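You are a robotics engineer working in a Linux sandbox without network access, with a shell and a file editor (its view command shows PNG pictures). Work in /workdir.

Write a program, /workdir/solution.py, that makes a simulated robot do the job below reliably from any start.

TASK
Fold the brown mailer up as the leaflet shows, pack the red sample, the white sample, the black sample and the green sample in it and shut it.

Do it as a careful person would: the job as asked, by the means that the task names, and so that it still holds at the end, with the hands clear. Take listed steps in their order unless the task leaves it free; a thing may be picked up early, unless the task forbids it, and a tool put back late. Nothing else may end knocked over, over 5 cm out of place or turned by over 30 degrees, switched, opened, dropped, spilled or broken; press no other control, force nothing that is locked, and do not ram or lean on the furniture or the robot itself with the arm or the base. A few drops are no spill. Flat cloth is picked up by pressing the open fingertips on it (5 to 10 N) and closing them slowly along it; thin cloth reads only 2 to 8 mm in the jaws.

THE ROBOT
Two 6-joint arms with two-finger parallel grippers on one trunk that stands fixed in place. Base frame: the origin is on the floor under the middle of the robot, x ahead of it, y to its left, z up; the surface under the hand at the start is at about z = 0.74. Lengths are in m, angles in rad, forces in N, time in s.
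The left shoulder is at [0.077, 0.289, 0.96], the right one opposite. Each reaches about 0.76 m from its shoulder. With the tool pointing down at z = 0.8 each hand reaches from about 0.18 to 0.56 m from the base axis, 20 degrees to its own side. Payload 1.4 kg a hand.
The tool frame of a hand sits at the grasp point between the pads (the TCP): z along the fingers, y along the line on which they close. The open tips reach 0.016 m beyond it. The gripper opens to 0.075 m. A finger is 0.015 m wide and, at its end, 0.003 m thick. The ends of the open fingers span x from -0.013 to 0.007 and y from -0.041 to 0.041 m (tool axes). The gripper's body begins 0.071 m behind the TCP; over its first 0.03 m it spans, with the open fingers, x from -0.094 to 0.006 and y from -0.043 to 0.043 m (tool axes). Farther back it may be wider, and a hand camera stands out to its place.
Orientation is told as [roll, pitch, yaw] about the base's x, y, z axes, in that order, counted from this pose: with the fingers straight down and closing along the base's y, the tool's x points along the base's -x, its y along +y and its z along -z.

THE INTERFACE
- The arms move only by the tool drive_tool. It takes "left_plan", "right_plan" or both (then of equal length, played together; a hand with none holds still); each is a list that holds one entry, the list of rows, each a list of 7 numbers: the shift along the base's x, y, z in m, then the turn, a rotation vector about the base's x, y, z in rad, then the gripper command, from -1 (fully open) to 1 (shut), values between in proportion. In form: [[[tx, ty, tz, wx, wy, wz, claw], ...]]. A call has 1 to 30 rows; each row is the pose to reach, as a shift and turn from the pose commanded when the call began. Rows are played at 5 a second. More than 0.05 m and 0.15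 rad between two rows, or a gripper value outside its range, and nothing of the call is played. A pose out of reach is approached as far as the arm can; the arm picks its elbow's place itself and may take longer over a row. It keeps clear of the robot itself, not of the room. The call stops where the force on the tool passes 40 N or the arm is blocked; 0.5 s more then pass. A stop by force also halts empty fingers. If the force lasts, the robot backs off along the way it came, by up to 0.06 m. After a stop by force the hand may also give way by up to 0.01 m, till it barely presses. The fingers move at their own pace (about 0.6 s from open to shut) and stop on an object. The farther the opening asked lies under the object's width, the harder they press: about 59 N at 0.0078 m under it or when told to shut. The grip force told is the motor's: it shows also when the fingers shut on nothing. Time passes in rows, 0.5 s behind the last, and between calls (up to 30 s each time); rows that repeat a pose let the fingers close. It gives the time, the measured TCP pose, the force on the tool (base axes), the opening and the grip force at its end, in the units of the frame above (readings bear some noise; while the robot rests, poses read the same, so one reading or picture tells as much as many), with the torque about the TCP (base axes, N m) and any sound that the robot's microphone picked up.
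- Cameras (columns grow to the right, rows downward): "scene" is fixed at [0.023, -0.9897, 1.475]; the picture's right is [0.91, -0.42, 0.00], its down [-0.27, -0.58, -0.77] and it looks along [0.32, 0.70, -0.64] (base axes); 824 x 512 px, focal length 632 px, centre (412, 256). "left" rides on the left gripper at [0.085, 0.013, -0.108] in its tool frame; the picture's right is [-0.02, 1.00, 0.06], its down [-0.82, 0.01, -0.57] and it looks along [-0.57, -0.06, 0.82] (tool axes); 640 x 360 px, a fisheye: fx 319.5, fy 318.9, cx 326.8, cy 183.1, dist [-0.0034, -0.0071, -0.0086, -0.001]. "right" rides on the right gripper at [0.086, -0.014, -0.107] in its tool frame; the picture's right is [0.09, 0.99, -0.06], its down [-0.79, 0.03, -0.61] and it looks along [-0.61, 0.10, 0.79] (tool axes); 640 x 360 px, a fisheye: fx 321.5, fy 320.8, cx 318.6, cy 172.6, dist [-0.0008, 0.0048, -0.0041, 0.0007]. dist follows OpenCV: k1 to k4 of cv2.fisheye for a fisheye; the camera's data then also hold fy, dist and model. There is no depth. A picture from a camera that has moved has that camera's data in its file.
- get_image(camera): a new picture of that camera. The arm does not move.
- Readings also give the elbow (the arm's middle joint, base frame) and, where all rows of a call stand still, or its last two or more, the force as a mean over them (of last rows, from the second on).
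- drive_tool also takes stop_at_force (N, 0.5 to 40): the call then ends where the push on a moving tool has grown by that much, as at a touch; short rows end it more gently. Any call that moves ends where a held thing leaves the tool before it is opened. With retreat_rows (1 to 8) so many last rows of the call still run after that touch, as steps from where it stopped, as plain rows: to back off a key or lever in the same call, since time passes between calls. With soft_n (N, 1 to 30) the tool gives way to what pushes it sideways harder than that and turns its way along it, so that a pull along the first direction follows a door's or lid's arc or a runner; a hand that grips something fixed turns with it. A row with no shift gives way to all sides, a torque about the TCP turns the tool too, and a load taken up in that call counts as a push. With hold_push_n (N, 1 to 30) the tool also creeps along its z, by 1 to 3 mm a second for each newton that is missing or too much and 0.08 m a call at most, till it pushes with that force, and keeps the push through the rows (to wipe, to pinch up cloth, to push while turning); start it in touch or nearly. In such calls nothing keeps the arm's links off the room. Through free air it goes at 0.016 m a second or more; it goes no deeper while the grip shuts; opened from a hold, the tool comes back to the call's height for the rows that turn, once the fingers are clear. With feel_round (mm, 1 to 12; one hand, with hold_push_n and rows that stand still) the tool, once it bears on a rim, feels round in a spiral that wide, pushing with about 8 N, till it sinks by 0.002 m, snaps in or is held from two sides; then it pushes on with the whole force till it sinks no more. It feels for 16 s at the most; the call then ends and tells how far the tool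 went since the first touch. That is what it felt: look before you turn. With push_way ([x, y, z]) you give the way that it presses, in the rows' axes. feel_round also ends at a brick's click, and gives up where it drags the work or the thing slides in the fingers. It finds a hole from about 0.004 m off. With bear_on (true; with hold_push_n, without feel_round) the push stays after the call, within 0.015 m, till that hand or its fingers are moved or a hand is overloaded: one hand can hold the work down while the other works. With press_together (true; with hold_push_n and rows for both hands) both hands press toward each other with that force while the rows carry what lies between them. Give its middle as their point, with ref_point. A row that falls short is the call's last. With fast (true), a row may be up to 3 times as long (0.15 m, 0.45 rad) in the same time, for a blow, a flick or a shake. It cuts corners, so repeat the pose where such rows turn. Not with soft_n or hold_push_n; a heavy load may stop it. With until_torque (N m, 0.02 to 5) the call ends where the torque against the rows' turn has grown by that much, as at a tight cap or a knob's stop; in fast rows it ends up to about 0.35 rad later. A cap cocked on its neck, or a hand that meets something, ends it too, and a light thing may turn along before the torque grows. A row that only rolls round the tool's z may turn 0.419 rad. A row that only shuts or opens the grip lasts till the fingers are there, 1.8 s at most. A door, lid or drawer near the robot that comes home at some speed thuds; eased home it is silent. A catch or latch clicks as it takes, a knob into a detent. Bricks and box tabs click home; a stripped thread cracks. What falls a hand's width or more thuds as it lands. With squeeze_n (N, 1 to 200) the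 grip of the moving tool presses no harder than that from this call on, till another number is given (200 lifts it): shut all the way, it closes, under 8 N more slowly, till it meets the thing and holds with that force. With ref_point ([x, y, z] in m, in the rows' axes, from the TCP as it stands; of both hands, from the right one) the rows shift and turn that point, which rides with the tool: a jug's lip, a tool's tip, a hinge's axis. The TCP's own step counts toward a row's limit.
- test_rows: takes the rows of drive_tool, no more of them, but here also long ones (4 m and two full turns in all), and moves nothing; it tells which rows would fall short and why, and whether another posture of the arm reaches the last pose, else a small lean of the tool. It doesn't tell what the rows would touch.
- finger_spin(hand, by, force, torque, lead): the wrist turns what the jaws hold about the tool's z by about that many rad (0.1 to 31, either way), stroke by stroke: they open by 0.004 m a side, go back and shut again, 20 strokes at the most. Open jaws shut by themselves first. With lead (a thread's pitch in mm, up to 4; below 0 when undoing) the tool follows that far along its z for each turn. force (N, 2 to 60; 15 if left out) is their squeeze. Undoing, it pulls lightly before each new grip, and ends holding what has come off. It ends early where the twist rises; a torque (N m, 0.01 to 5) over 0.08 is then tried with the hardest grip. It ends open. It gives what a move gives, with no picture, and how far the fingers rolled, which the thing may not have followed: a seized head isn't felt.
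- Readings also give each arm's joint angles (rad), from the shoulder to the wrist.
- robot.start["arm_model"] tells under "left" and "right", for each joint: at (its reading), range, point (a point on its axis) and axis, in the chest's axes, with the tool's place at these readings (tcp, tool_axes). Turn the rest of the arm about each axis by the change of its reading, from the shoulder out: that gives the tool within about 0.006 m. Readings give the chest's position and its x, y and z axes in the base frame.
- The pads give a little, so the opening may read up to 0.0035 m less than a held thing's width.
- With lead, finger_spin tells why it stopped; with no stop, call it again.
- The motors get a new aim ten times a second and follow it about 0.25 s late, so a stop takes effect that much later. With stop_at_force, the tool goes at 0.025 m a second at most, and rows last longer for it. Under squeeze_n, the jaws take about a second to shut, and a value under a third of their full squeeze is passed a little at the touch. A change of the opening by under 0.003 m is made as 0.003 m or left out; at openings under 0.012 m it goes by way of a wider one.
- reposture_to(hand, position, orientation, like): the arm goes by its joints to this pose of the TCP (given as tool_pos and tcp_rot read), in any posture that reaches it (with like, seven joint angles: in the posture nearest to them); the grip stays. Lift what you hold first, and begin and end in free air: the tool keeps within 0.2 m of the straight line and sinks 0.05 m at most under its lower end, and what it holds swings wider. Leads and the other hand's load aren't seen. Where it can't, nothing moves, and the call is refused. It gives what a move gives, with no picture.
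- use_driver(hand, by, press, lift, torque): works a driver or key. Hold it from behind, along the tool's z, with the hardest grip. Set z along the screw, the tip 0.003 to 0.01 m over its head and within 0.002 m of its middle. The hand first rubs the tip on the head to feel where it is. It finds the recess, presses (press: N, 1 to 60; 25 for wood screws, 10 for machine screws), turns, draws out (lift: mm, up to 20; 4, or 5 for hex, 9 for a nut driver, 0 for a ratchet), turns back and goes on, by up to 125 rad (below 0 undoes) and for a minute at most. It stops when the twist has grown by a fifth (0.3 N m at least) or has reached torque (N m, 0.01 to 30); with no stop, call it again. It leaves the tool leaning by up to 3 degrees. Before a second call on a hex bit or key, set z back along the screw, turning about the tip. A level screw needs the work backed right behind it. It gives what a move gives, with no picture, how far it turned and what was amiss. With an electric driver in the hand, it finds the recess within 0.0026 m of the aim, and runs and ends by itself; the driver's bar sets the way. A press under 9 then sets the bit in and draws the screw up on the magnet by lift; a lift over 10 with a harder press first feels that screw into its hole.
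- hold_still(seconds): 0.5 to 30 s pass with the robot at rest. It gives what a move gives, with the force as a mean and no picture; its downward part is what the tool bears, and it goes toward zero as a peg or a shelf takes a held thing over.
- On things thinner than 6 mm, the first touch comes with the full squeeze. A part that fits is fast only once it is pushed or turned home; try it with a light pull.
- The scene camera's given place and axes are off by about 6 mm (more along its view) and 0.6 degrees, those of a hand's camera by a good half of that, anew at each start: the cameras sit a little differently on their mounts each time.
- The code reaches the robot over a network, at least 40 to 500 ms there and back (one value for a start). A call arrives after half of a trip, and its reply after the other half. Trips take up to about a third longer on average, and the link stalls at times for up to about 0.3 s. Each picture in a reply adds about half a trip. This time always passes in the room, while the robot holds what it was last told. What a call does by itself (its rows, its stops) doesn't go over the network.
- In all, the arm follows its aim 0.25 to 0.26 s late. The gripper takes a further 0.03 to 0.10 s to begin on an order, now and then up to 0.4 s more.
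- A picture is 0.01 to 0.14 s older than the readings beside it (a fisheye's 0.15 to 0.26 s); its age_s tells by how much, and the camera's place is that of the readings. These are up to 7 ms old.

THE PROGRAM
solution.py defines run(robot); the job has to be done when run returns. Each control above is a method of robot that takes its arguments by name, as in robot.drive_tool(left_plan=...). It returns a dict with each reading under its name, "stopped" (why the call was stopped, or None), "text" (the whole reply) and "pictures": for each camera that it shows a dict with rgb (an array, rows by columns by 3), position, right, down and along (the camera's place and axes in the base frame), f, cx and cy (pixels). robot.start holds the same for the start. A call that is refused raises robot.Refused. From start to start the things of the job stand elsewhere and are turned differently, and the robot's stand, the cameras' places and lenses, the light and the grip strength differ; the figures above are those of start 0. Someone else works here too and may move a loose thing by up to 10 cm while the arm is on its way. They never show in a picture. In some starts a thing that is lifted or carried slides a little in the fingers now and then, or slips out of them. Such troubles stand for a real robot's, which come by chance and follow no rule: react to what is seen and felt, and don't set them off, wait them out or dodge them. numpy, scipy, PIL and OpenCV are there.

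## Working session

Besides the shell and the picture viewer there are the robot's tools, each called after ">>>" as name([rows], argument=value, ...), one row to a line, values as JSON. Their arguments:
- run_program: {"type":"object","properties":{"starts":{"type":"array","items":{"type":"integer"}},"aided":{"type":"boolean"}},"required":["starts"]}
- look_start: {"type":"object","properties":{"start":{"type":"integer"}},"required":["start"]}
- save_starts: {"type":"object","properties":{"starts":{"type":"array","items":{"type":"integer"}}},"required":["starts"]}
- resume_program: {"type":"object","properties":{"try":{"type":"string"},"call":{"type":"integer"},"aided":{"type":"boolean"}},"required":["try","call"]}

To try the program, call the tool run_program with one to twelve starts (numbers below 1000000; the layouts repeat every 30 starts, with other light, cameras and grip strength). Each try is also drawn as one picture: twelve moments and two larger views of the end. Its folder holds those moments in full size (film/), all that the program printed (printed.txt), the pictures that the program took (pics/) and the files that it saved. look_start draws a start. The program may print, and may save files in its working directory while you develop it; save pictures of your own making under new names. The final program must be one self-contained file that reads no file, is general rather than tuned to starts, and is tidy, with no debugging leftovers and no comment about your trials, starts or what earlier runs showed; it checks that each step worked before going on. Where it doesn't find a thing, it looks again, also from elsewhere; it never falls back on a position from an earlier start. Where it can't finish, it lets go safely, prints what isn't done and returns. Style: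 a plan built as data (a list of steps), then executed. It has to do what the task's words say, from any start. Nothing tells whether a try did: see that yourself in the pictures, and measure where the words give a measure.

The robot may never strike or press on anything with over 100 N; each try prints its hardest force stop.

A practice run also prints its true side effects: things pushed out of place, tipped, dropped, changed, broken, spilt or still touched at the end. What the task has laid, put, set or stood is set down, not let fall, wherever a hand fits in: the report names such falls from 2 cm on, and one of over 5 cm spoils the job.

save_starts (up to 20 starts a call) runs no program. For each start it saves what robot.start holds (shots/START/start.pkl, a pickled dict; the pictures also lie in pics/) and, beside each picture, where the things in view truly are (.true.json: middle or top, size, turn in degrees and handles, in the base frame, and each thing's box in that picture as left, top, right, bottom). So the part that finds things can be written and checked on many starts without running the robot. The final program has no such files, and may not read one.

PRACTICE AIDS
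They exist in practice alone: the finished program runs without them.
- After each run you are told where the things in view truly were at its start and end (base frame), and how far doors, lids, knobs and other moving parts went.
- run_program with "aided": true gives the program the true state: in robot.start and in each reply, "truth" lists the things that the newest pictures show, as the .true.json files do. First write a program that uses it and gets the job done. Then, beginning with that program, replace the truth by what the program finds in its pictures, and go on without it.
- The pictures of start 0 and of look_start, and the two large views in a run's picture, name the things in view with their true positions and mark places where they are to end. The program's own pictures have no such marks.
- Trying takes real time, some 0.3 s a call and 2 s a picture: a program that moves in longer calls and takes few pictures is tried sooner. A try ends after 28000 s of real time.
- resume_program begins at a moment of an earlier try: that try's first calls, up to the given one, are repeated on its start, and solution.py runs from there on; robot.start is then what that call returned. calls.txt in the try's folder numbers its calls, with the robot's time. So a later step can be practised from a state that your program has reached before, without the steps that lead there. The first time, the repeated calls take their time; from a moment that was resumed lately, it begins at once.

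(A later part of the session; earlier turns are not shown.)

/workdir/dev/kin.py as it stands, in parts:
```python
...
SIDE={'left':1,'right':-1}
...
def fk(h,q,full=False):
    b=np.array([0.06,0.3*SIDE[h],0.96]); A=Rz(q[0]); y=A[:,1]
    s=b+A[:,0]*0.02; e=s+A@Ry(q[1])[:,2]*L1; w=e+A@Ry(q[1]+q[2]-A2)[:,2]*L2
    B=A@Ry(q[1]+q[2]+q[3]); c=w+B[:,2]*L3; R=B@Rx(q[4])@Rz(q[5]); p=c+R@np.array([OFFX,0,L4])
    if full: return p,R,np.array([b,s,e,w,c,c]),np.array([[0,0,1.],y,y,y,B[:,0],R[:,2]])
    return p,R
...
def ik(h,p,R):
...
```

```bash
cd /workdir && ls . dev runs tmp && cat dev/kin.py dev/base1.py
```

```text
.:
dev
pics
runs
shots
solution.py
start0
tmp

dev:
base0.py
base1.py
e1.py
e2.py
flat.py
kin.py
mont.py
util.py

runs:
003_start8
004_start8
005_start8
006_start8
007_start8
008_start8
009_start8
010_start8
011_start8

tmp:
a.png
b.png
cal.pkl
cal.py
cal2.py
geo.py
grip.py
kp.py
mean.png
rect.py
tips.py
import numpy as np
from scipy.spatial.transform import Rotation as Rot
SIDE={'left':1,'right':-1}
L1,L2,A2,L3,L4,OFFX=0.264,0.2522,0.2402,0.074,0.1667,0.044
LIM=np.array([[-2.5,2.5],[-1.536,2.059],[0.035,3.054],[-1.536,1.536],[-1.536,1.536],[-2.059,2.059]])
def Rx(a): c,s=np.cos(a),np.sin(a); return np.array([[1,0,0],[0,c,-s],[0,s,c]])
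def Ry(a): c,s=np.cos(a),np.sin(a); return np.array([[c,0,s],[0,1,0],[-s,0,c]])
def Rz(a): c,s=np.cos(a),np.sin(a); return np.array([[c,-s,0],[s,c,0],[0,0,1]])
def fk(h,q,full=False):
    b=np.array([0.06,0.3*SIDE[h],0.96]); A=Rz(q[0]); y=A[:,1]
    s=b+A[:,0]*0.02; e=s+A@Ry(q[1])[:,2]*L1; w=e+A@Ry(q[1]+q[2]-A2)[:,2]*L2
    B=A@Ry(q[1]+q[2]+q[3]); c=w+B[:,2]*L3; R=B@Rx(q[4])@Rz(q[5]); p=c+R@np.array([OFFX,0,L4])
    if full: return p,R,np.array([b,s,e,w,c,c]),np.array([[0,0,1.],y,y,y,B[:,0],R[:,2]])
    return p,R
def jac(h,q):
    p,R,P,Ax=fk(h,q,True); return np.vstack([np.cross(Ax,p-P).T,Ax.T])
def ik(h,p,R):
    c=np.asarray(p)-R@np.array([OFFX,0,L4])-np.array([0.06,0.3*SIDE[h],0.96])
    q0=np.arctan2(c[1],c[0]); M=Rz(-q0)@R; z=M[:,2]
    q4=-np.arcsin(np.clip(z[1],-1,1)); phi=np.arctan2(z[0],z[2])%(2*np.pi); q5=np.arctan2(M[1,0],M[1,1])
    r=np.hypot(c[0],c[1])-0.02-L3*np.sin(phi); zz=c[2]-L3*np.cos(phi); d=np.hypot(r,zz)
    g=np.arccos(np.clip((d*d-L1*L1-L2*L2)/(2*L1*L2),-1,1))
    q1=np.arctan2(r,zz)-np.arctan2(L2*np.sin(g),L1+L2*np.cos(g))
    q=np.array([q0,q1,g+A2,phi-q1-g-A2,q4,q5])
    return q,min((q-LIM[:,0]).min(),(LIM[:,1]-q).min(),(L1+L2-d)*8)
import pickle, time, cv2
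R0=np.diag([-1.,1.,-1.])
np.set_printoptions(precision=1,suppress=True,linewidth=200)
def rv(v): return Rot.from_rotvec(np.asarray(v,float)).as_matrix()
def logR(R): return Rot.from_matrix(R).as_rotvec()
def rpy(r=0,p=0,y=0): return Rot.from_euler('xyz',[r,p,y],degrees=True).as_matrix()@R0
def claw(w): return float(np.clip(1-2*w/0.075,-1,1))
OUTF=open('out.txt','w')
def say(*a): print(*a,file=OUTF,flush=True)
DQ={'left':np.radians([-0.9,-1.2,2.3,-2.9,0.2,0.5]),'right':np.radians([0.3,0.5,-0.9,0.7,0.4,-3.5])}
SHORT={'front wall':'F','back wall':'B','lid':'LID','tuck flap':'TK','left lid wing':'LW','right lid wing':'RW'}
for s_ in ('left','right'):
    for a_,b_ in (('front ear','FE'),('back ear','BE'),('outer wall','O'),('wall top','T'),('inner wall','I')): SHORT[s_+' '+a_]=s_[0].upper()+b_
class Bot:
    def __init__(s,robot):
        s.r=robot; s.last=robot.start; s.log=[]; s.cmd={}; s.want={}
        for h in ('left','right'): s.sync(h)
        s.rec('start',robot.start); s.frame()
    def sync(s,h):
        g=s.cmd[h][2] if h in s.cmd else s.last[h+'_opening']
        s.cmd[h]=[*s.read(h),g]; s.want[h]=[*s.true(h),g,np.zeros(3)]
    def frame(s):
        T={t['name']:t for t in s.log[-1]['truth']}
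        if 'brown mailer' in T:
            m=T['brown mailer']; s.c=np.array(m['centre']); s.M=Rz(np.radians(m['yaw']+90))
    def P(s,p,R,g=0,pt=(0,0,16),F=(0,0,0)):
        R=s.M@R; return (s.c+s.M@np.array(p)/1000-R@np.array(pt)/1000,R,g/1000,s.M@np.array(F,float))
    def read(s,h): return np.array(s.last[h+'_tool_pos']),Rot.from_euler('xyz',s.last[h+'_tcp_rot']).as_matrix()@R0
    def true(s,h): return fk(h,ik(h,*s.read(h))[0]+DQ[h])
    def tocmd(s,h,p,R,F):
        q,m=ik(h,p,R); p2,R2=fk(h,q-DQ[h]+jac(h,q).T@np.r_[F,np.cross(R[:,2]*.016,F)]/[80,80,80,10,10,10]); m2=ik(h,p2,R2)[1]
        if min(m,m2)<0: say('LIMIT',h,p*1000,np.degrees(q),m,m2)
        return p2,R2
    def rec(s,tag,o):
        d=dict(o); d['tag']=tag; d['cmd']={h:[np.copy(x) for x in v] for h,v in s.cmd.items()}; d['wall']=time.time(); s.log.append(d)
    def save(s): pickle.dump(s.log,open('log.pkl','wb'))
    def pic(s,*cams):
        for cam in cams:
            o=s.r.get_image(camera=cam); d=dict(s.last); d.update(o); s.rec('pic',d); say('  pic',cam,len(s.log)-1)
    def go(s,left=None,right=None,v=0.15,w=0.6,hold=0,tag='',**kw):
        W={h:(x if isinstance(x,list) else [x]) for h,x in (('left',left),('right',right)) if x is not None}
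        n=max(len(x) for x in W.values()); cur={h:s.want[h] for h in W}; rows={h:[] for h in W}
        for i in range(n):
            nxt={}
            for h in W:
                t=W[h][min(i,len(W[h])-1)]; nxt[h]=[np.array(t[k],float) if t[k] is not None else cur[h][k] for k in range(4)]
            m=max(1,*[int(np.ceil(max(np.linalg.norm(nxt[h][3]-cur[h][3])/4,np.linalg.norm(nxt[h][0]-cur[h][0])/(v/5),np.linalg.norm(logR(nxt[h][1]@cur[h][1].T))/(w/5))-1e-6)) for h in W])
            for h in W:
                a,b=cur[h],nxt[h]; d=logR(b[1]@a[1].T)
                rows[h]+=[[a[0]+(b[0]-a[0])*k/m,rv(d*k/m)@a[1],b[2],a[3]+(b[3]-a[3])*k/m] for k in range(1,m+1)]
            cur=nxt
        for h in W: rows[h]+=[rows[h][-1]]*hold
        N=len(rows[h])
        for i in range(0,N,30):
            C={h:[[*s.tocmd(h,p,R,F),g] for p,R,g,F in rows[h][i:i+30]] for h in W}
            plans={h+'_plan':[[[*map(float,p-s.cmd[h][0]),*map(float,logR(R@s.cmd[h][1].T)),claw(g)] for p,R,g in C[h]]] for h in W}
            o=s.r.drive_tool(**plans,**kw); s.last=o
            for h in W: s.cmd[h]=C[h][-1]; s.want[h]=rows[h][i:i+30][-1]
            s.rec('go '+tag,o)
            notes=[l for l in o['text'].split('\n') if not l.startswith(('left_','right_','chest','time')) and 'joints allow' not in l]
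            if notes: say('   NOTE',notes)
            if o['stopped'] or 'out of reach' in o['text']:
                say('   STOPPED',tag,o['stopped'])
                for h in W: s.sync(h)
                break
        for h in W: s.show(h,tag)
        return o
    def ang(s):
        T={t['name']:t for t in s.log[-1]['truth']}; m=T.get('brown mailer',{})
        return ' '.join('%s%.0f'%(SHORT[k[13:]],t['now']) for k,t in sorted(T.items()) if 'now' in t and abs(t['now'])>0.4)+' |%s %s %s'%(m.get('centre'),m.get('yaw'),m.get('tilt'))
    def show(s,h,tag=''):
        p,R=s.read(h); pt,Rt=s.true(h)
        say(len(s.log)-1,tag,h[0],'tip',s.M.T@(pt+Rt[:,2]*.016-s.c)*1000,'err',(p-s.cmd[h][0])*1000,'F',np.array(s.last[h+'_ft_force']),'op %.1f'%(s.last[h+'_opening']*1000),s.ang())
def run(robot):
    b=Bot(robot)
    try: main(b)
    finally: b.save()
```

```bash
cd /workdir && cat dev/util.py dev/flat.py dev/mont.py dev/e2.py
```

```text
import json,numpy as np,pickle,cv2
def proj(cam,P):
    P=np.asarray(P,float); d=P-np.asarray(cam['position'])
    x=d@np.asarray(cam['right']); y=d@np.asarray(cam['down']); z=d@np.asarray(cam['along'])
    if cam.get('model')=='fisheye':
        r=np.hypot(x,y)+1e-12; th=np.arctan2(r,z); k=cam['dist']
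        td=th*(1+k[0]*th**2+k[1]*th**4+k[2]*th**6+k[3]*th**8)
        return np.stack([cam['cx']+cam['f']*td*x/r,cam['cy']+cam['fy']*td*y/r],-1)
    return np.stack([cam['cx']+cam['f']*x/z,cam['cy']+cam['f']*y/z],-1)
def truth(s):
    T={}
    for c in ['scene','left','right']:
        for t in json.load(open(f'/workdir/shots/{s}/pics/000_{c}.true.json'))['things']: T[t['name']]=t
    return T
def pose(s):
    T=truth(s); m=T['brown mailer']; c=np.array(m['centre'])
    try:
        u=np.array(T['brown mailer left inner wall']['centre'])-np.array(T['brown mailer right inner wall']['centre'])
    except KeyError: 
        a=np.radians(m['yaw']+180); u=np.array([np.cos(a),np.sin(a),0])
    u[2]=0;u/=np.linalg.norm(u); R=np.array([np.cross(u,[0,0,1]),u,[0,0,1]]).T
    return c,R
def start(s): return pickle.load(open(f'/workdir/shots/{s}/start.pkl','rb'))
import numpy as np,cv2
from scipy.ndimage import map_coordinates
from scipy.spatial.transform import Rotation as Rot
from scipy.optimize import least_squares
from util import proj
HALF=[(-126.4,10),(-126.4,100),(-124.5,100),(-121.5,133),(-110,160),(-68,160),(-64.5,160),(-64.5,166),(-60.5,166),(-58.5,233),(-45,233),(-45,236),(-22,236),(-22,233),(22,233),(22,236),(45,236),(45,233),(58.5,233),(60.5,166),(64.5,166),(64.5,160),(68,160),(110,160),(121.5,133),(124.5,100),(127,100),(129,92),(131,103),(138.5,114),(148,124),(163,135),(182,145.7),(226.5,145.7),(244,92),(251.5,92),(251.5,88),(293,87),(303,83),(308,72)]
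OUT=np.array(HALF+[(x,-y) for x,y in HALF[::-1]])/1000
def samples(step=0.005):
    P=[];N=[];I=[]
    for i in range(len(OUT)-1):
        a,b=OUT[i],OUT[i+1]; L=np.linalg.norm(b-a)
        if L<0.012: continue
        n=max(1,int((L-0.006)/step)); t=(b-a)/L
        for u in np.linspace(0.004,L-0.004,n): P.append(a+t*u); N.append([-t[1],t[0]]); I.append(i)
    return np.c_[np.array(P),np.zeros(len(P))],np.c_[np.array(N),np.zeros(len(P))],np.array(I)
P0,N0,I0=samples()
def camR(cam): return np.array([cam['right'],cam['down'],cam['along']]).T
def moved(cam,x):
    c=dict(cam); R=Rot.from_rotvec(x[3:]).as_matrix()@camR(cam); c['position']=cam['position']+x[:3]; c['right'],c['down'],c['along']=R.T; return c
def feat(rgb):
    f=cv2.GaussianBlur(rgb.astype(np.float32),(0,0),0.8)+4
    return np.log(f[...,0]/f[...,2]),f
def fit(cam,c,R,prior=(0.02,0.1)):
    br,f=feat(cam['rgb']); x=np.zeros(6); lum=f.mean(2)
    P=c+P0@R.T; N=N0@R.T
    for rng in (40,30,20,10,5,3,3):
        cm=moved(cam,x); facing=((cm['position']-P)*N).sum(1)>0
        Q=P+np.where(facing,-.0015,.0015)[:,None]*R[:,2]
        u=proj(cm,Q); t=proj(cm,Q+np.cross(N,R[:,2])*1e-3)-u; n=np.c_[-t[:,1],t[:,0]]; n/=np.linalg.norm(n,axis=1)[:,None]
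        n*=np.sign(((proj(cm,Q+N*1e-3)-u)*n).sum(1))[:,None]
        s=np.arange(-rng-5,rng+5.01,.5); U=u[:,None]+n[:,None]*s[None,:,None]
        g=lambda im: map_coordinates(im,[U[...,1],U[...,0]],order=1,cval=np.nan)
        B=g(f[...,2]); C=g(br)
        dB=(B[:,11:-9]-B[:,9:-11]); dC=C[:,2:-18]-C[:,18:-2]
        sc=np.nan_to_num(dB*(dC>0.25)*(B[:,18:-2]>B[:,2:-18]*1.3)); k=sc.argmax(1); ar=np.arange(len(k)); ok=(sc[ar,k]>4)&(k>0)&(k<sc.shape[1]-1)
        k=np.clip(k,1,sc.shape[1]-2); a,b_,c_=dB[ar,k-1],dB[ar,k],dB[ar,k+1]
        d=s[10:-10][k]+np.nan_to_num(np.clip(.25*(a-c_)/(a-2*b_+c_-1e-6),-.5,.5)); tg=u+n*d[:,None]
        if ok.sum()<15: return None
        res=lambda x: np.r_[((proj(moved(cam,x),Q[ok])-tg[ok])*n[ok]).sum(1),x[:3]/prior[0]*rng/3,x[3:]/prior[1]]
        sol=least_squares(res,x,loss='cauchy',f_scale=rng/6,x_scale=[.001]*3+[.003]*3); x=sol.x
    r=((proj(moved(cam,x),Q)-tg)*n).sum(1); scale=((proj(cm,Q+N*1e-3)-u)*n).sum(1)
    return dict(x=x,ok=ok,r=r,mm=-r/scale,scale=scale,cam=moved(cam,x),sd=np.sqrt(np.diag(np.linalg.inv(sol.jac.T@sol.jac)))*0.5)
import sys,glob,pickle,cv2,numpy as np
# usage: mont.py [run prefix|-] [cols] [idx...]
a=sys.argv[1:]; run=sorted(glob.glob('/workdir/runs/%s*/'%('' if not a or a[0]=='-' else a[0])))[-1]
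cols=int(a[1]) if len(a)>1 else 2; idx=[int(x) for x in a[2:]]
L=pickle.load(open(run+'log.pkl','rb')); ims=[]
for i,d in enumerate(L):
    if (idx and i not in idx) or (not idx and i==0): continue
    for h,c in d['pictures'].items():
        im=c['rgb'][...,::-1]
        if h=='scene':
            dd=np.array([0.38,0,0.82])-c['position']; z=dd@c['along']; u=int(np.clip(c['cx']+c['f']*(dd@c['right'])/z-213,0,824-427)); v=int(np.clip(c['cy']+c['f']*(dd@c['down'])/z-100,0,512-240))
            im=cv2.resize(im[v:v+240,u:u+427],(640,360),interpolation=cv2.INTER_CUBIC)
        im=np.ascontiguousarray(((im/255.)**.75*255).astype(np.uint8)); cv2.putText(im,'%d %s'%(i,h),(5,20),0,.6,(0,255,255),2); ims.append(im)
while len(ims)%cols: ims.append(ims[0]*0)
M=np.vstack([np.hstack(ims[i:i+cols]) for i in range(0,len(ims),cols)])
if M.shape[1]>1500: M=cv2.resize(M,None,fx=1500/M.shape[1],fy=1500/M.shape[1],interpolation=cv2.INTER_AREA)
cv2.imwrite('/workdir/tmp/a.png',M)
def main(b):
    rng=np.random.default_rng(1); D=[]
    b.go(left=(np.array([.36,.24,.86]),rpy(),0,np.zeros(3)),right=(np.array([.36,-.24,.86]),rpy(),0,np.zeros(3)),hold=2)
    for it in range(260):
        if it==130: b.go(left=(None,None,.075,None),right=(None,None,.075,None),hold=4)
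        g=b.cmd['left'][2]; body=it%4==3
        while True:
            T={}
            for h,sg in SIDE.items():
                if body and h=='left': continue
                R=rv(rng.normal(0,.35,3)*[1,1,0])@rpy(0,0,-sg*rng.uniform(-50,130)); p=np.array([rng.uniform(.3,.44),sg*.19,rng.uniform(.76,.86)])
                if body: p[1]=rng.uniform(-.25,0); p[0]=.34
                T[h]=[(p+(np.array([-.007,0,0]) if body else np.array([0,-sg*.007,0]))*k,R) for k in range(30)]
            if all(ik(h,*x)[1]>0.03 for h in T for x in T[h][:24]): break
        o=b.r.test_rows(**{h+'_plan':[[[*map(float,p-b.cmd[h][0]),*map(float,logR(R@b.cmd[h][1].T)),claw(g)] for p,R in T[h]]] for h in T})
        D.append((T,g,o['text']))
    pickle.dump(D,open('probe.pkl','wb'))
    for d in D[:8]: say(d[2][:400])
```

View /workdir/start0/pics/000_scene.png

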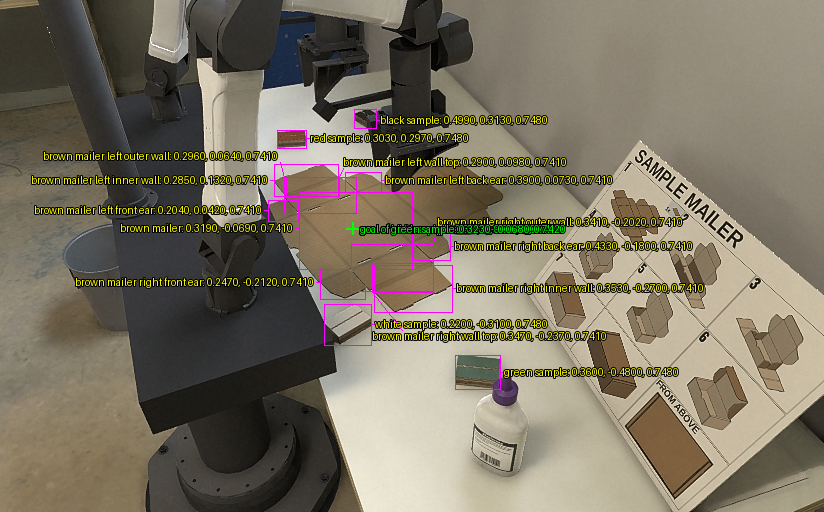

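```bash
cd /workdir && cat > tmp/fr.py <<'E'
import sys,glob,pickle,numpy as np
sys.path.insert(0,'dev'); from kin import *
np.set_printoptions(precision=2,suppress=True,linewidth=200)
R0=np.diag([-1.,1.,-1.])
D=[]
for run in sorted(glob.glob('runs/*/log.pkl')):
    L=pickle.load(open(run,'rb')); prev={}
    for d in L:
        if d['tag']=='pic': continue
        for h in SIDE:
            p=np.array(d[h+'_tool_pos']);R=Rot.from_euler('xyz',d[h+'_tcp_rot']).as_matrix()@R0
            q=ik(h,p,R)[0]; qc=ik(h,d['cmd'][h][0],d['cmd'][h][1])[0]
            if h in prev and np.abs(qc-prev[h]).max()>.01 and p[2]>.80 and not d.get('stopped') and 'out of reach' not in d['text']: D.append((SIDE[h],q-qc,qc-prev[h],q))
            prev[h]=qc
for s in (1,-1):
  E=np.degrees([d[1] for d in D if d[0]==s]); M=np.degrees([d[2] for d in D if d[0]==s])
  for j in range(6):
    a=E[M[:,j]>2,j]; b=E[M[:,j]<-2,j]
    print(s,j,len(a),np.percentile(a,[10,50,90]) if len(a) else '',len(b),np.percentile(b,[10,50,90]) if len(b) else '')
P=pickle.load(open('runs/011_start8/probe.pkl','rb'))
for T,g,t in P[:6]: print({h:T[h][0][0] for h in T},t[:600],'\n')
L=pickle.load(open('runs/010_start8/log.pkl','rb'))
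print([t for t in L[0]['truth'] if 'ear' in t['name']][0]); print([t for t in L[0]['truth'] if 'sample' in t['name']][0])
E
python tmp/fr.py
```

```text
1 0 10 [-9.11 -0.11  1.78] 8 [-14.29   0.27   2.74]
1 1 13 [-41.43  -0.79  -0.49] 6 [-33.97 -27.72  -4.27]
1 2 6 [-0.22 14.73 57.27] 9 [ 0.27  0.91 84.27]
1 3 5 [-73.23 -34.75 -12.88] 15 [-48.51   0.16   0.48]
1 4 9 [-23.64  -4.24  -0.23] 5 [-27.74  -0.96   3.57]
1 5 13 [-18.65  -0.1    0.07] 6 [-34.99 -23.95   5.33]
-1 0 22 [-14.93  -0.16   0.32] 28 [-29.86   0.11   0.56]
-1 1 24 [-67.6   -0.23   0.18] 28 [-62.34   0.11   0.64]
-1 2 25 [-0.14  0.53 66.43] 18 [  0.07   0.8  103.41]
-1 3 28 [-42.31  -0.2    1.19] 23 [-21.09  -0.43   0.29]
-1 4 15 [-17.16  -0.12   1.43] 19 [-4.05  0.24  1.53]
-1 5 23 [-20.13  -0.22   1.38] 28 [-7.93  0.08  0.78]
{'left': array([0.32, 0.19, 0.8 ]), 'right': array([ 0.37, -0.19,  0.86])} left hand would fall short: row 19, 20, 21 (row 19: the arm would meet the other arm; short by 0.007 m and 0.0 rad; another posture of the arm reaches the last pose)
right hand would fall short: row 20, 21 (row 20: the arm would meet the other arm; short by 0.007 m and 0.0 rad; another posture of the arm reaches the last pose) 

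{'left': array([0.39, 0.19, 0.85]), 'right': array([ 0.37, -0.19,  0.84])} every row is in reach 

{'left': array([0.42, 0.19, 0.79]), 'right': array([ 0.32, -0.19,  0.81])} every row is in reach 

{'right': array([ 0.34, -0.04,  0.85])} right hand would fall short: row 26, 27, 28, 29, 30 (row 26: the arm would meet the robot's body; short by 0.009 m and 0.0 rad; no clear posture reaches the last pose from here) 

{'left': array([0.33, 0.19, 0.84]), 'right': array([ 0.34, -0.19,  0.83])} every row is in reach 

{'left': array([0.36, 0.19, 0.77]), 'right': array([ 0.36, -0.19,  0.85])} left hand would fall short: row 12, 13, 14 (row 12: the arm would meet the other arm; short by 0.008 m and 0.0 rad; another posture of the arm reaches the last pose)
right hand would fall short: row 13, 14 (row 13: the arm would meet the other arm; short by 0.007 m and 0.0 rad; another posture of the arm reaches the last pose) 

{'name': 'brown mailer left front ear', 'centre': [0.302, 0.125, 0.748], 'handles': [[0.306, 0.148, 0.748]], 'moves': 'turns', 'axis': [1.0, -0.03, 0.0], 'pivot': [0.299, 0.096, 0.748], 'now': -0.0, 'shut_open': [90.0, 0.0]}
{'name': 'red sample', 'centre': [0.28, 0.346, 0.756], 'size': [0.062, 0.042, 0.018], 'yaw': 0.0, 'tilt': 0, 'foot_top_z': [0.747, 0.765]}
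```

```bash
cd /workdir && cat > dev/shape.py <<'E'
import numpy as np
from scipy.spatial import ConvexHull
from kin import *
def box(lo,hi): return np.array([[x,y,z] for x in (lo[0],hi[0]) for y in (lo[1],hi[1]) for z in (lo[2],hi[2])],float)
def cyl(a,b,r,n=10):
    a,b=np.array(a,float),np.array(b,float); d=(b-a)/np.linalg.norm(b-a); u=np.cross(d,[.3,.5,.81]); u/=np.linalg.norm(u); v=np.cross(d,u)
    ring=np.array([r*(np.cos(t)*u+np.sin(t)*v) for t in np.arange(n)*2*np.pi/n]); return np.r_[a+ring,b+ring]
PROF=[(7,16),(-2,16),(-13,0),(-33,-22),(-55,-39),(-75,-47),(-93,-50),(-94,-72)]
def hand(g):
    parts={}
    for s in (1,-1):
        for i in range(len(PROF)-2):
            V=[]
            for x,z in PROF[i+1:i+3]:
                t=3+(16-z)*0.2
                V+=[[xx,s*(g/2+tt),z] for xx in (x,7) for tt in (0,t)]
            parts['f%d%+d'%(i,s)]=np.array(V,float)
    parts['rail']=box((-94,-43,-85),(6,43,-71)); parts['cyl']=cyl((-44,0,-85),(-44,0,-196),29)
    parts['stalk']=box((-20,-10,-130),(80,10,-116)); parts['cam']=box((73,-26,-135),(100,26,-100))
    return parts
def arm(h,p,R,g):
    q,m=ik(h,p,R); _,_,P,Ax=fk(h,q,True); parts={k:p+V/1000@R.T for k,V in hand(g*1000).items()}
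    parts['j5']=cyl(P[4]-Ax[4]*.03,P[4]-Ax[4]*.092,.031)
    parts['j4']=cyl(P[3]-Ax[3]*.035,P[3]+Ax[3]*.035,.031)
    parts['fore']=cyl(P[2],P[3],.035); parts['upper']=cyl(P[1],P[2],.035)
    return parts
def cloud(V,step=.006):
    H=ConvexHull(V); out=[]
    for s in H.simplices:
        a,b,c=V[s]; n=int(max(np.linalg.norm(b-a),np.linalg.norm(c-a),np.linalg.norm(c-b))/step)+1
        i,j=np.meshgrid(np.arange(n+1),np.arange(n+1)); k=i+j<=n
        out.append(a+np.outer(i[k]/n,b-a)+np.outer(j[k]/n,c-a))
    X=np.vstack(out); _,k=np.unique(np.round(X/step*1.5).astype(int),axis=0,return_index=True); return X[k]
E
cat > tmp/sc.py <<'E'
import sys,pickle,re,numpy as np
sys.path.insert(0,'dev'); from shape import *
from scipy.spatial import cKDTree
np.set_printoptions(precision=0,suppress=True,linewidth=200)
P=pickle.load(open('runs/011_start8/probe.pkl','rb'))
def cl(h,p,R,g):
    A=arm(h,p,R,g); X=[cloud(V,.01) for k,V in A.items()]; return np.vstack(X),sum([[k]*len(x) for k,x in zip(A,X)],[])
res={};free=[];body=[]
for T,g,t in P:
    m=re.search(r'\(row (\d+): the arm would meet',t); k=int(m.group(1))-1 if m else 29
    if len(T)==2:
        if not m and 'every' not in t: continue
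        if m: k=min(int(x)-1 for x in re.findall(r'\(row (\d+): the arm would meet',t))
        A,na=cl('left',*T['left'][k],g); B,nb=cl('right',*T['right'][k],g); d,i=cKDTree(B).query(A); j=d.argmin()
        key=tuple(sorted([na[j].rstrip('+-1') if na[j][0]!='f' else na[j][:2],nb[i[j]].rstrip('+-1') if nb[i[j]][0]!='f' else nb[i[j]][:2]]))
        if m: res.setdefault(key,[]).append(d[j]*1000)
        else: free.append((round(d[j]*1000),key))
    elif m:
        A,na=cl('right',*T['right'][k],g); keep=np.array([n not in('upper','fore') for n in na]); j=np.where(keep,A[:,0],9).argmin(); body.append((na[j],A[j]*1000))
for k,v in sorted(res.items()): print(k,np.sort(v))
print(sorted(free)[:20]); print(sorted(body,key=lambda x:x[0]))
E
python tmp/sc.py
```

```text
('cam', 'cyl') [1. 1.]
('cam', 'j5') [1. 2.]
('cyl', 'f5') [1.]
('cyl', 'j5') [1. 1. 6. 9.]
('f0', 'f3') [1.]
('f0', 'rail') [1.]
('f1', 'f4') [1.]
('f1', 'rail') [1.]
('f2', 'f3') [1.]
('f2', 'f4') [1. 1.]
('f2', 'f5') [0.]
('f2', 'rail') [2.]
('f2', 'stalk') [4.]
('f3', 'rail') [0.]
('f4', 'j5') [1. 3. 5.]
('f4', 'rail') [1.]
('f5', 'f5') [0. 1.]
('f5', 'j5') [1. 3. 4.]
('f5', 'rail') [1. 1. 1.]
('fo', 'j5') [1. 1. 1. 1.]
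('j4', 'j5') [ 1.  1.  3.  3.  5.  6. 10. 12.]
('j5', 'j5') [1. 1. 1. 1. 1. 1. 1. 2. 2. 2. 2. 2. 3. 3. 3. 4. 4. 9.]
('j5', 'rail') [1. 1. 3. 3. 3.]
('rail', 'rail') [5.]
('rail', 'stalk') [0. 1.]
[(0, ('cam', 'cyl')), (0, ('cam', 'stalk')), (0, ('cyl', 'cyl')), (0, ('cyl', 'f3')), (0, ('cyl', 'j4')), (0, ('cyl', 'j5')), (0, ('cyl', 'j5')), (0, ('cyl', 'rail')), (0, ('cyl', 'rail')), (0, ('cyl', 'rail')), (0, ('cyl', 'stalk')), (0, ('f1', 'f2')), (0, ('f1', 'f2')), (0, ('f1', 'f5')), (0, ('f1', 'rail')), (0, ('f2', 'f2')), (0, ('f2', 'f5')), (0, ('f2', 'f5')), (0, ('f3', 'rail')), (0, ('f3', 'rail'))]
[('cam', array([ 43.,  22., 951.])), ('cam', array([ 120., -126.,  923.])), ('cam', array([ 83., -47., 944.])), ('cam', array([ 130., -189.,  923.])), ('cam', array([103., -15., 884.])), ('cam', array([ 115., -245.,  940.])), ('cam', array([ 104., -165.,  935.])), ('cam', array([ 87., -74., 912.])), ('cam', array([ 109., -218.,  967.])), ('cam', array([ 120., -124.,  930.])), ('cam', array([ 134., -203.,  867.])), ('cam', array([ 77.,  61., 944.])), ('cam', array([  96., -298.,  953.])), ('cam', array([  91., -267.,  882.])), ('cam', array([ 117., -185.,  913.])), ('cam', array([152., -10., 844.])), ('cam', array([149., -78., 818.])), ('cam', array([  86., -252.,  890.])), ('cam', array([  58., -111.,  962.])), ('cam', array([ 105., -211.,  954.])), ('cam', array([128., -32., 863.])), ('cam', array([ 62., -59., 918.])), ('cam', array([ 88.,  29., 914.])), ('cam', array([  49., -197.,  954.])), ('cam', array([ 118., -212.,  899.])), ('cam', array([ 142., -238.,  926.])), ('cam', array([ 142., -272.,  980.])), ('cam', array([  24., -194.,  944.])), ('cam', array([  97., -167.,  964.])), ('cam', array([102., -78., 908.])), ('cam', array([ 103., -236.,  956.])), ('cam', array([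  96., -203.,  959.])), ('cam', array([ 117., -273.,  903.])), ('cam', array([ 123., -290.,  960.])), ('cam', array([ 109., -262.,  921.])), ('cam', array([ 76., -72., 934.])), ('cam', array([ 58., -33., 891.])), ('cam', array([  82., -187.,  891.])), ('cam', array([  78., -174.,  959.])), ('cam', array([ 120., -255.,  957.])), ('cam', array([  85., -197.,  984.])), ('cam', array([ 150., -255.,  926.])), ('cam', array([  98., -183.,  915.])), ('cam', array([ 85., -84., 972.])), ('cam', array([ 70., -55., 958.])), ('cyl', array([ 43.,  -0., 998.])), ('f0+1', array([ 160., -153.,  844.])), ('f0+1', array([ 149., -223.,  779.])), ('f0+1', array([159., -47., 819.])), ('f5+1', array([163., -31., 815.])), ('f5+1', array([162., -67., 827.])), ('f5+1', array([ 163., -118.,  871.])), ('f5+1', array([115.,  -8., 930.])), ('f5+1', array([165.,  16., 844.])), ('j4', array([ 118.,  -37., 1005.])), ('j4', array([  78., -157., 1069.])), ('j4', array([ 103.,  -60., 1031.])), ('j4', array([ 112., -138., 1044.])), ('j4', array([  98., -195., 1096.])), ('j4', array([ 133., -132., 1030.])), ('j4', array([ 141., -184., 1030.])), ('j4', array([ 139., -168., 1045.])), ('j4', array([ 142.,   -2., 1025.])), ('rail', array([ 140., -120.,  884.])), ('rail', array([152., -98., 853.]))]
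```

```bash
cd /workdir && cat > tmp/sc2.py <<'E'
import sys,pickle,re,numpy as np
sys.path.insert(0,'dev'); from shape import *
np.set_printoptions(precision=0,suppress=True,linewidth=200)
P=pickle.load(open('runs/011_start8/probe.pkl','rb'))
def pts(h,p,R):
    q,m=ik(h,p,R); _,_,X,Ax=fk(h,q,True); t=np.linspace(0,1,15)[:,None]
    seg=lambda a,b:a+(b-a)*t
    return dict(up=seg(X[1],X[2]),fore=seg(X[2],X[3]),w=seg(X[3],X[4]),h1=seg(X[4],X[4]+R[:,2]*.045),h2=seg(X[4]+R[:,2]*.045,p))
def dist(T,k):
    A=pts('left',*T['left'][k]);B=pts('right',*T['right'][k]); o={}
    for a in A:
        for b in B:
            key=tuple(sorted([a,b])); o[key]=min(o.get(key,9e9),np.linalg.norm(A[a][:,None]-B[b],axis=2).min()*1000)
    return o
hit=[];free=[]
for T,g,t in P:
    if len(T)<2: continue
    m=re.findall(r'\(row (\d+): the arm would meet',t)
    if m: k=min(map(int,m))-1; hit.append(dist(T,k)); free+=[dist(T,j) for j in range(max(0,k-6),k)]
    elif 'every' in t: free+=[dist(T,j) for j in range(8,30)]
for key in hit[0]: print(key,'hit',np.percentile([d[key] for d in hit],[0,25,50,75,100]),'free',np.percentile([d[key] for d in free],[0,1,5]))
f=lambda d:min(v for k,v in d.items() if 'h2' not in k and 'h1' not in k)
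print(np.sort([f(d) for d in hit]),np.sort([f(d) for d in free])[:20])
E
python tmp/sc2.py
```

```text
('up', 'up') hit [324. 371. 385. 400. 444.] free [207. 257. 292.]
('fore', 'up') hit [149. 268. 294. 318. 354.] free [ 16. 122. 174.]
('up', 'w') hit [147. 267. 296. 320. 355.] free [ 47. 122. 175.]
('h1', 'up') hit [156. 296. 328. 351. 382.] free [ 82. 156. 207.]
('h2', 'up') hit [187. 317. 352. 372. 406.] free [120. 186. 235.]
('fore', 'fore') hit [ 74. 132. 147. 166. 224.] free [ 3. 15. 40.]
('fore', 'w') hit [ 74. 124. 138. 147. 223.] free [ 2. 11. 36.]
('fore', 'h1') hit [ 97. 132. 140. 147. 229.] free [12. 40. 64.]
('fore', 'h2') hit [101. 141. 156. 165. 242.] free [40. 63. 89.]
('w', 'w') hit [ 98. 123. 136. 142. 219.] free [ 2. 21. 50.]
('h1', 'w') hit [ 97. 119. 126. 137. 213.] free [ 3. 21. 49.]
('h2', 'w') hit [ 97. 117. 127. 138. 210.] free [13. 27. 53.]
('h1', 'h1') hit [ 92. 116. 127. 136. 204.] free [ 1. 22. 52.]
('h1', 'h2') hit [ 70. 104. 122. 136. 185.] free [ 1. 19. 42.]
('h2', 'h2') hit [  4.  88. 121. 141. 190.] free [ 1.  7. 23.]
[ 74.  86.  98. 105. 106. 106. 113. 114. 114. 115. 118. 118. 118. 119. 119. 119. 121. 121. 121. 121. 122. 122. 122. 122. 124. 124. 125. 126. 127. 128. 128. 128. 128. 130. 130. 130. 131. 132. 132.
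 134. 134. 135. 137. 138. 138. 138. 138. 138. 138. 138. 139. 139. 139. 141. 142. 142. 142. 143. 143. 144. 150. 151. 152. 153. 154. 159. 165. 174. 183. 219.] [2. 2. 3. 3. 4. 4. 5. 5. 5. 5. 5. 5. 5. 5. 5. 6. 6. 6. 7. 7.]
```

```bash
cd /workdir && cat >> tmp/sc2.py <<'E'
import collections
print(collections.Counter(re.sub(r'[\d.]+(, [\d]+)*','N',t)[:150] for T,g,t in P if len(T)==2).most_common(8))
print([(i,'H' if 'meet' in t else 'f',int(min(f(dist(T,j)) for j in range(30)))) for i,(T,g,t) in enumerate(P[:80]) if len(T)==2])
E
python tmp/sc2.py | tail -2
```

```text
[('every row is in reach', 109), ('left hand would fall short: row N (row N: the arm would meet the other arm; short by N m and N rad; another posture of the arm reaches the last pose)\n', 46), ('left hand would fall short: row N (row N: the arm would meet the other arm; short by N m and N rad; another posture of the arm reaches the last pose)', 17), ('left hand would fall short: row N (row N: joint N at its end (N is at the shoulder); short by N m and N rad; no clear posture reaches the last pose fr', 10), ('right hand would fall short: row N (row N: joint N at its end (N is at the shoulder); short by N m and N rad; no clear posture reaches the last pose f', 6), ('left hand would fall short: row N (row N: the arm would meet the other arm; short by N m and N rad; no clear posture reaches the last pose from here; ', 6), ('right hand would fall short: row N (row N: the arm would meet the other arm; short by N m and N rad; another posture of the arm reaches the last pose)', 1)]
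[(0, 'H', 54), (1, 'f', 4), (2, 'f', 22), (4, 'f', 60), (5, 'H', 6), (6, 'f', 62), (8, 'H', 4), (9, 'f', 59), (10, 'f', 101), (12, 'H', 49), (13, 'f', 6), (14, 'f', 25), (16, 'H', 125), (17, 'f', 73), (18, 'H', 2), (20, 'f', 34), (21, 'f', 84), (22, 'f', 66), (24, 'f', 26), (25, 'H', 4), (26, 'f', 45), (28, 'f', 18), (29, 'H', 6), (30, 'f', 46), (32, 'f', 57), (33, 'f', 122), (34, 'H', 94), (36, 'f', 4), (37, 'H', 18), (38, 'f', 183), (40, 'H', 69), (41, 'f', 30), (42, 'H', 6), (44, 'f', 91), (45, 'f', 20), (46, 'f', 4), (48, 'H', 38), (49, 'f', 39), (50, 'f', 89), (52, 'f', 129), (53, 'f', 115), (54, 'f', 57), (56, 'f', 162), (57, 'f', 10), (58, 'f', 76), (60, 'f', 4), (61, 'H', 55), (62, 'f', 135), (64, 'f', 172), (65, 'f', 16), (66, 'H', 5), (68, 'f', 85), (69, 'H', 4), (70, 'f', 150), (72, 'H', 11), (73, 'f', 85), (74, 'f', 30), (76, 'f', 78), (77, 'H', 21), (78, 'f', 4)]
```

```bash
cd /workdir && sed -i "s#runs/\*/log.pkl')):#runs/*/log.pkl'))[-4:]:#; /probe.pkl/,\$d" tmp/fr.py && sed -i "s#p\[2\]>.80#p[2]>.785 and np.abs(q-qc).max()<.1#" tmp/fr.py && python tmp/fr.py; ls runs/009_start8 runs/010_start8; grep -n "def main" -A60 runs/010_start8/solution.py 2>/dev/null | head -80
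```

```text
1 0 4 [-0.22 -0.14 -0.09] 0 
1 1 4 [-0.56 -0.52 -0.36] 0 
1 2 1 [-0.1 -0.1 -0.1] 2 [0.25 0.26 0.27]
1 3 0  4 [0.34 0.45 0.62]
1 4 3 [-0.31 -0.26 -0.13] 0 
1 5 4 [-0.17 -0.07  0.  ] 0 
-1 0 13 [-0.42 -0.09  0.37] 14 [0.17 0.53 0.77]
-1 1 17 [-0.48 -0.09  0.32] 13 [-0.18  0.17  0.81]
-1 2 15 [-0.46  0.09  0.73] 17 [-0.35  0.65  1.3 ]
-1 3 20 [-0.32  0.5   2.71] 12 [-0.48 -0.03  0.23]
-1 4 12 [-0.09  0.61  3.71] 13 [-1.16  0.44  1.15]
-1 5 12 [-0.74 -0.26  0.38] 16 [-0.13  0.58  0.88]
runs/009_start8:
calls.txt
film
film.png
log.pkl
out.txt
pics
printed.txt
solution.py

runs/010_start8:
calls.txt
film
film.png
log.pkl
out.txt
pics
printed.txt
solution.py
103:def main(b):
104-    P=b.P
105-    RL=rpy(-15,0,-10); Y=-60
106-    b.go(left=P((-10,70,40),RL),right=P((-90,-172,40),rpy(0,0,0)))
107-    b.go(left=[P((-10,70,2),RL),P((-10,70,2),RL,F=(0,0,-22))])
108-    b.pic('right'); up=np.array([0,0,1.])
109-    def arc(H,n,a,r,R,F=0,Fz=0,dz=0,pt=(0,3,16),g=0):
110-        d=np.array([*n,0.])*np.cos(np.radians(a))+up*np.sin(np.radians(a)); return P(np.array([*H,-1.5])+r*d+up*dz,R,g,pt,F=-F*d+up*Fz)
111-    A=lambda a,r,t,**k: arc((-90,-100),(0,-1),a,r,rpy(t,0,0),**k)
112-    b.go(right=[A(0,72,0,dz=5),A(0,72,0,Fz=-2),A(0,60,0,Fz=-2),A(0,60,0,F=4,Fz=-2)]+[A(a,60,-.3*a,F=4) for a in (10,20,30,40,50,60)],tag='lift')
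113-    b.go(right=[A(60,80,0),A(10,80,45)],tag='release')
114-    tl=lambda a: np.interp(a,[30,100],[45,0])
115-    for lo,hi in ((10,80),(40,100),(60,120),(80,140),(100,165)):
116-        b.go(right=[A(a,45,tl(a)) for a in np.linspace(lo,hi,6)],tag='to %d'%hi)
117-        b.go(right=[A(a,45,tl(a)) for a in np.linspace(hi,hi-65,4)],tag='back')
118-        if hi==120: b.go(right=A(55,45,tl(55)),hold=28,tag='wait'); b.go(right=A(55,45,tl(55)),hold=28,tag='wait'); b.pic('right')
119-    b.pic('right')
120-    b.go(right=[A(90,80,0),A(150,80,0),A(150,45,-35)]+[A(a,45,-20) for a in (130,110,90)],tag='unfold')
121-    b.go(right=[A(a,45,-20) for a in (110,130)],tag='back')
122-    b.go(right=[A(a,45,-10) for a in (110,90,65)],tag='unfold')
123-    b.go(right=[A(a,45,-20) for a in (90,130)],tag='back'); b.pic('right')
124-    b.go(right=[A(120,90,0),P((-100,-100,90),rpy(),60),P((-100,-100,32),rpy(0,20,0),60)]); b.pic('right')
125-    def W(a,g):
126-        R=Ry(np.radians(a)); return P(np.array([-64,-100,0])+R@[-36,0,32],R@rpy(0,-45,0),g)
127-    b.go(right=[W(0,60),W(0,0)],hold=3,tag='grip')
128-    for a in (15,30,45,60): b.go(right=[W(a-7,0),W(a,0)],tag='wall %d'%a)
129-    b.pic('right','left')
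130-    b.go(right=W(60,50),hold=3,tag='open')
```

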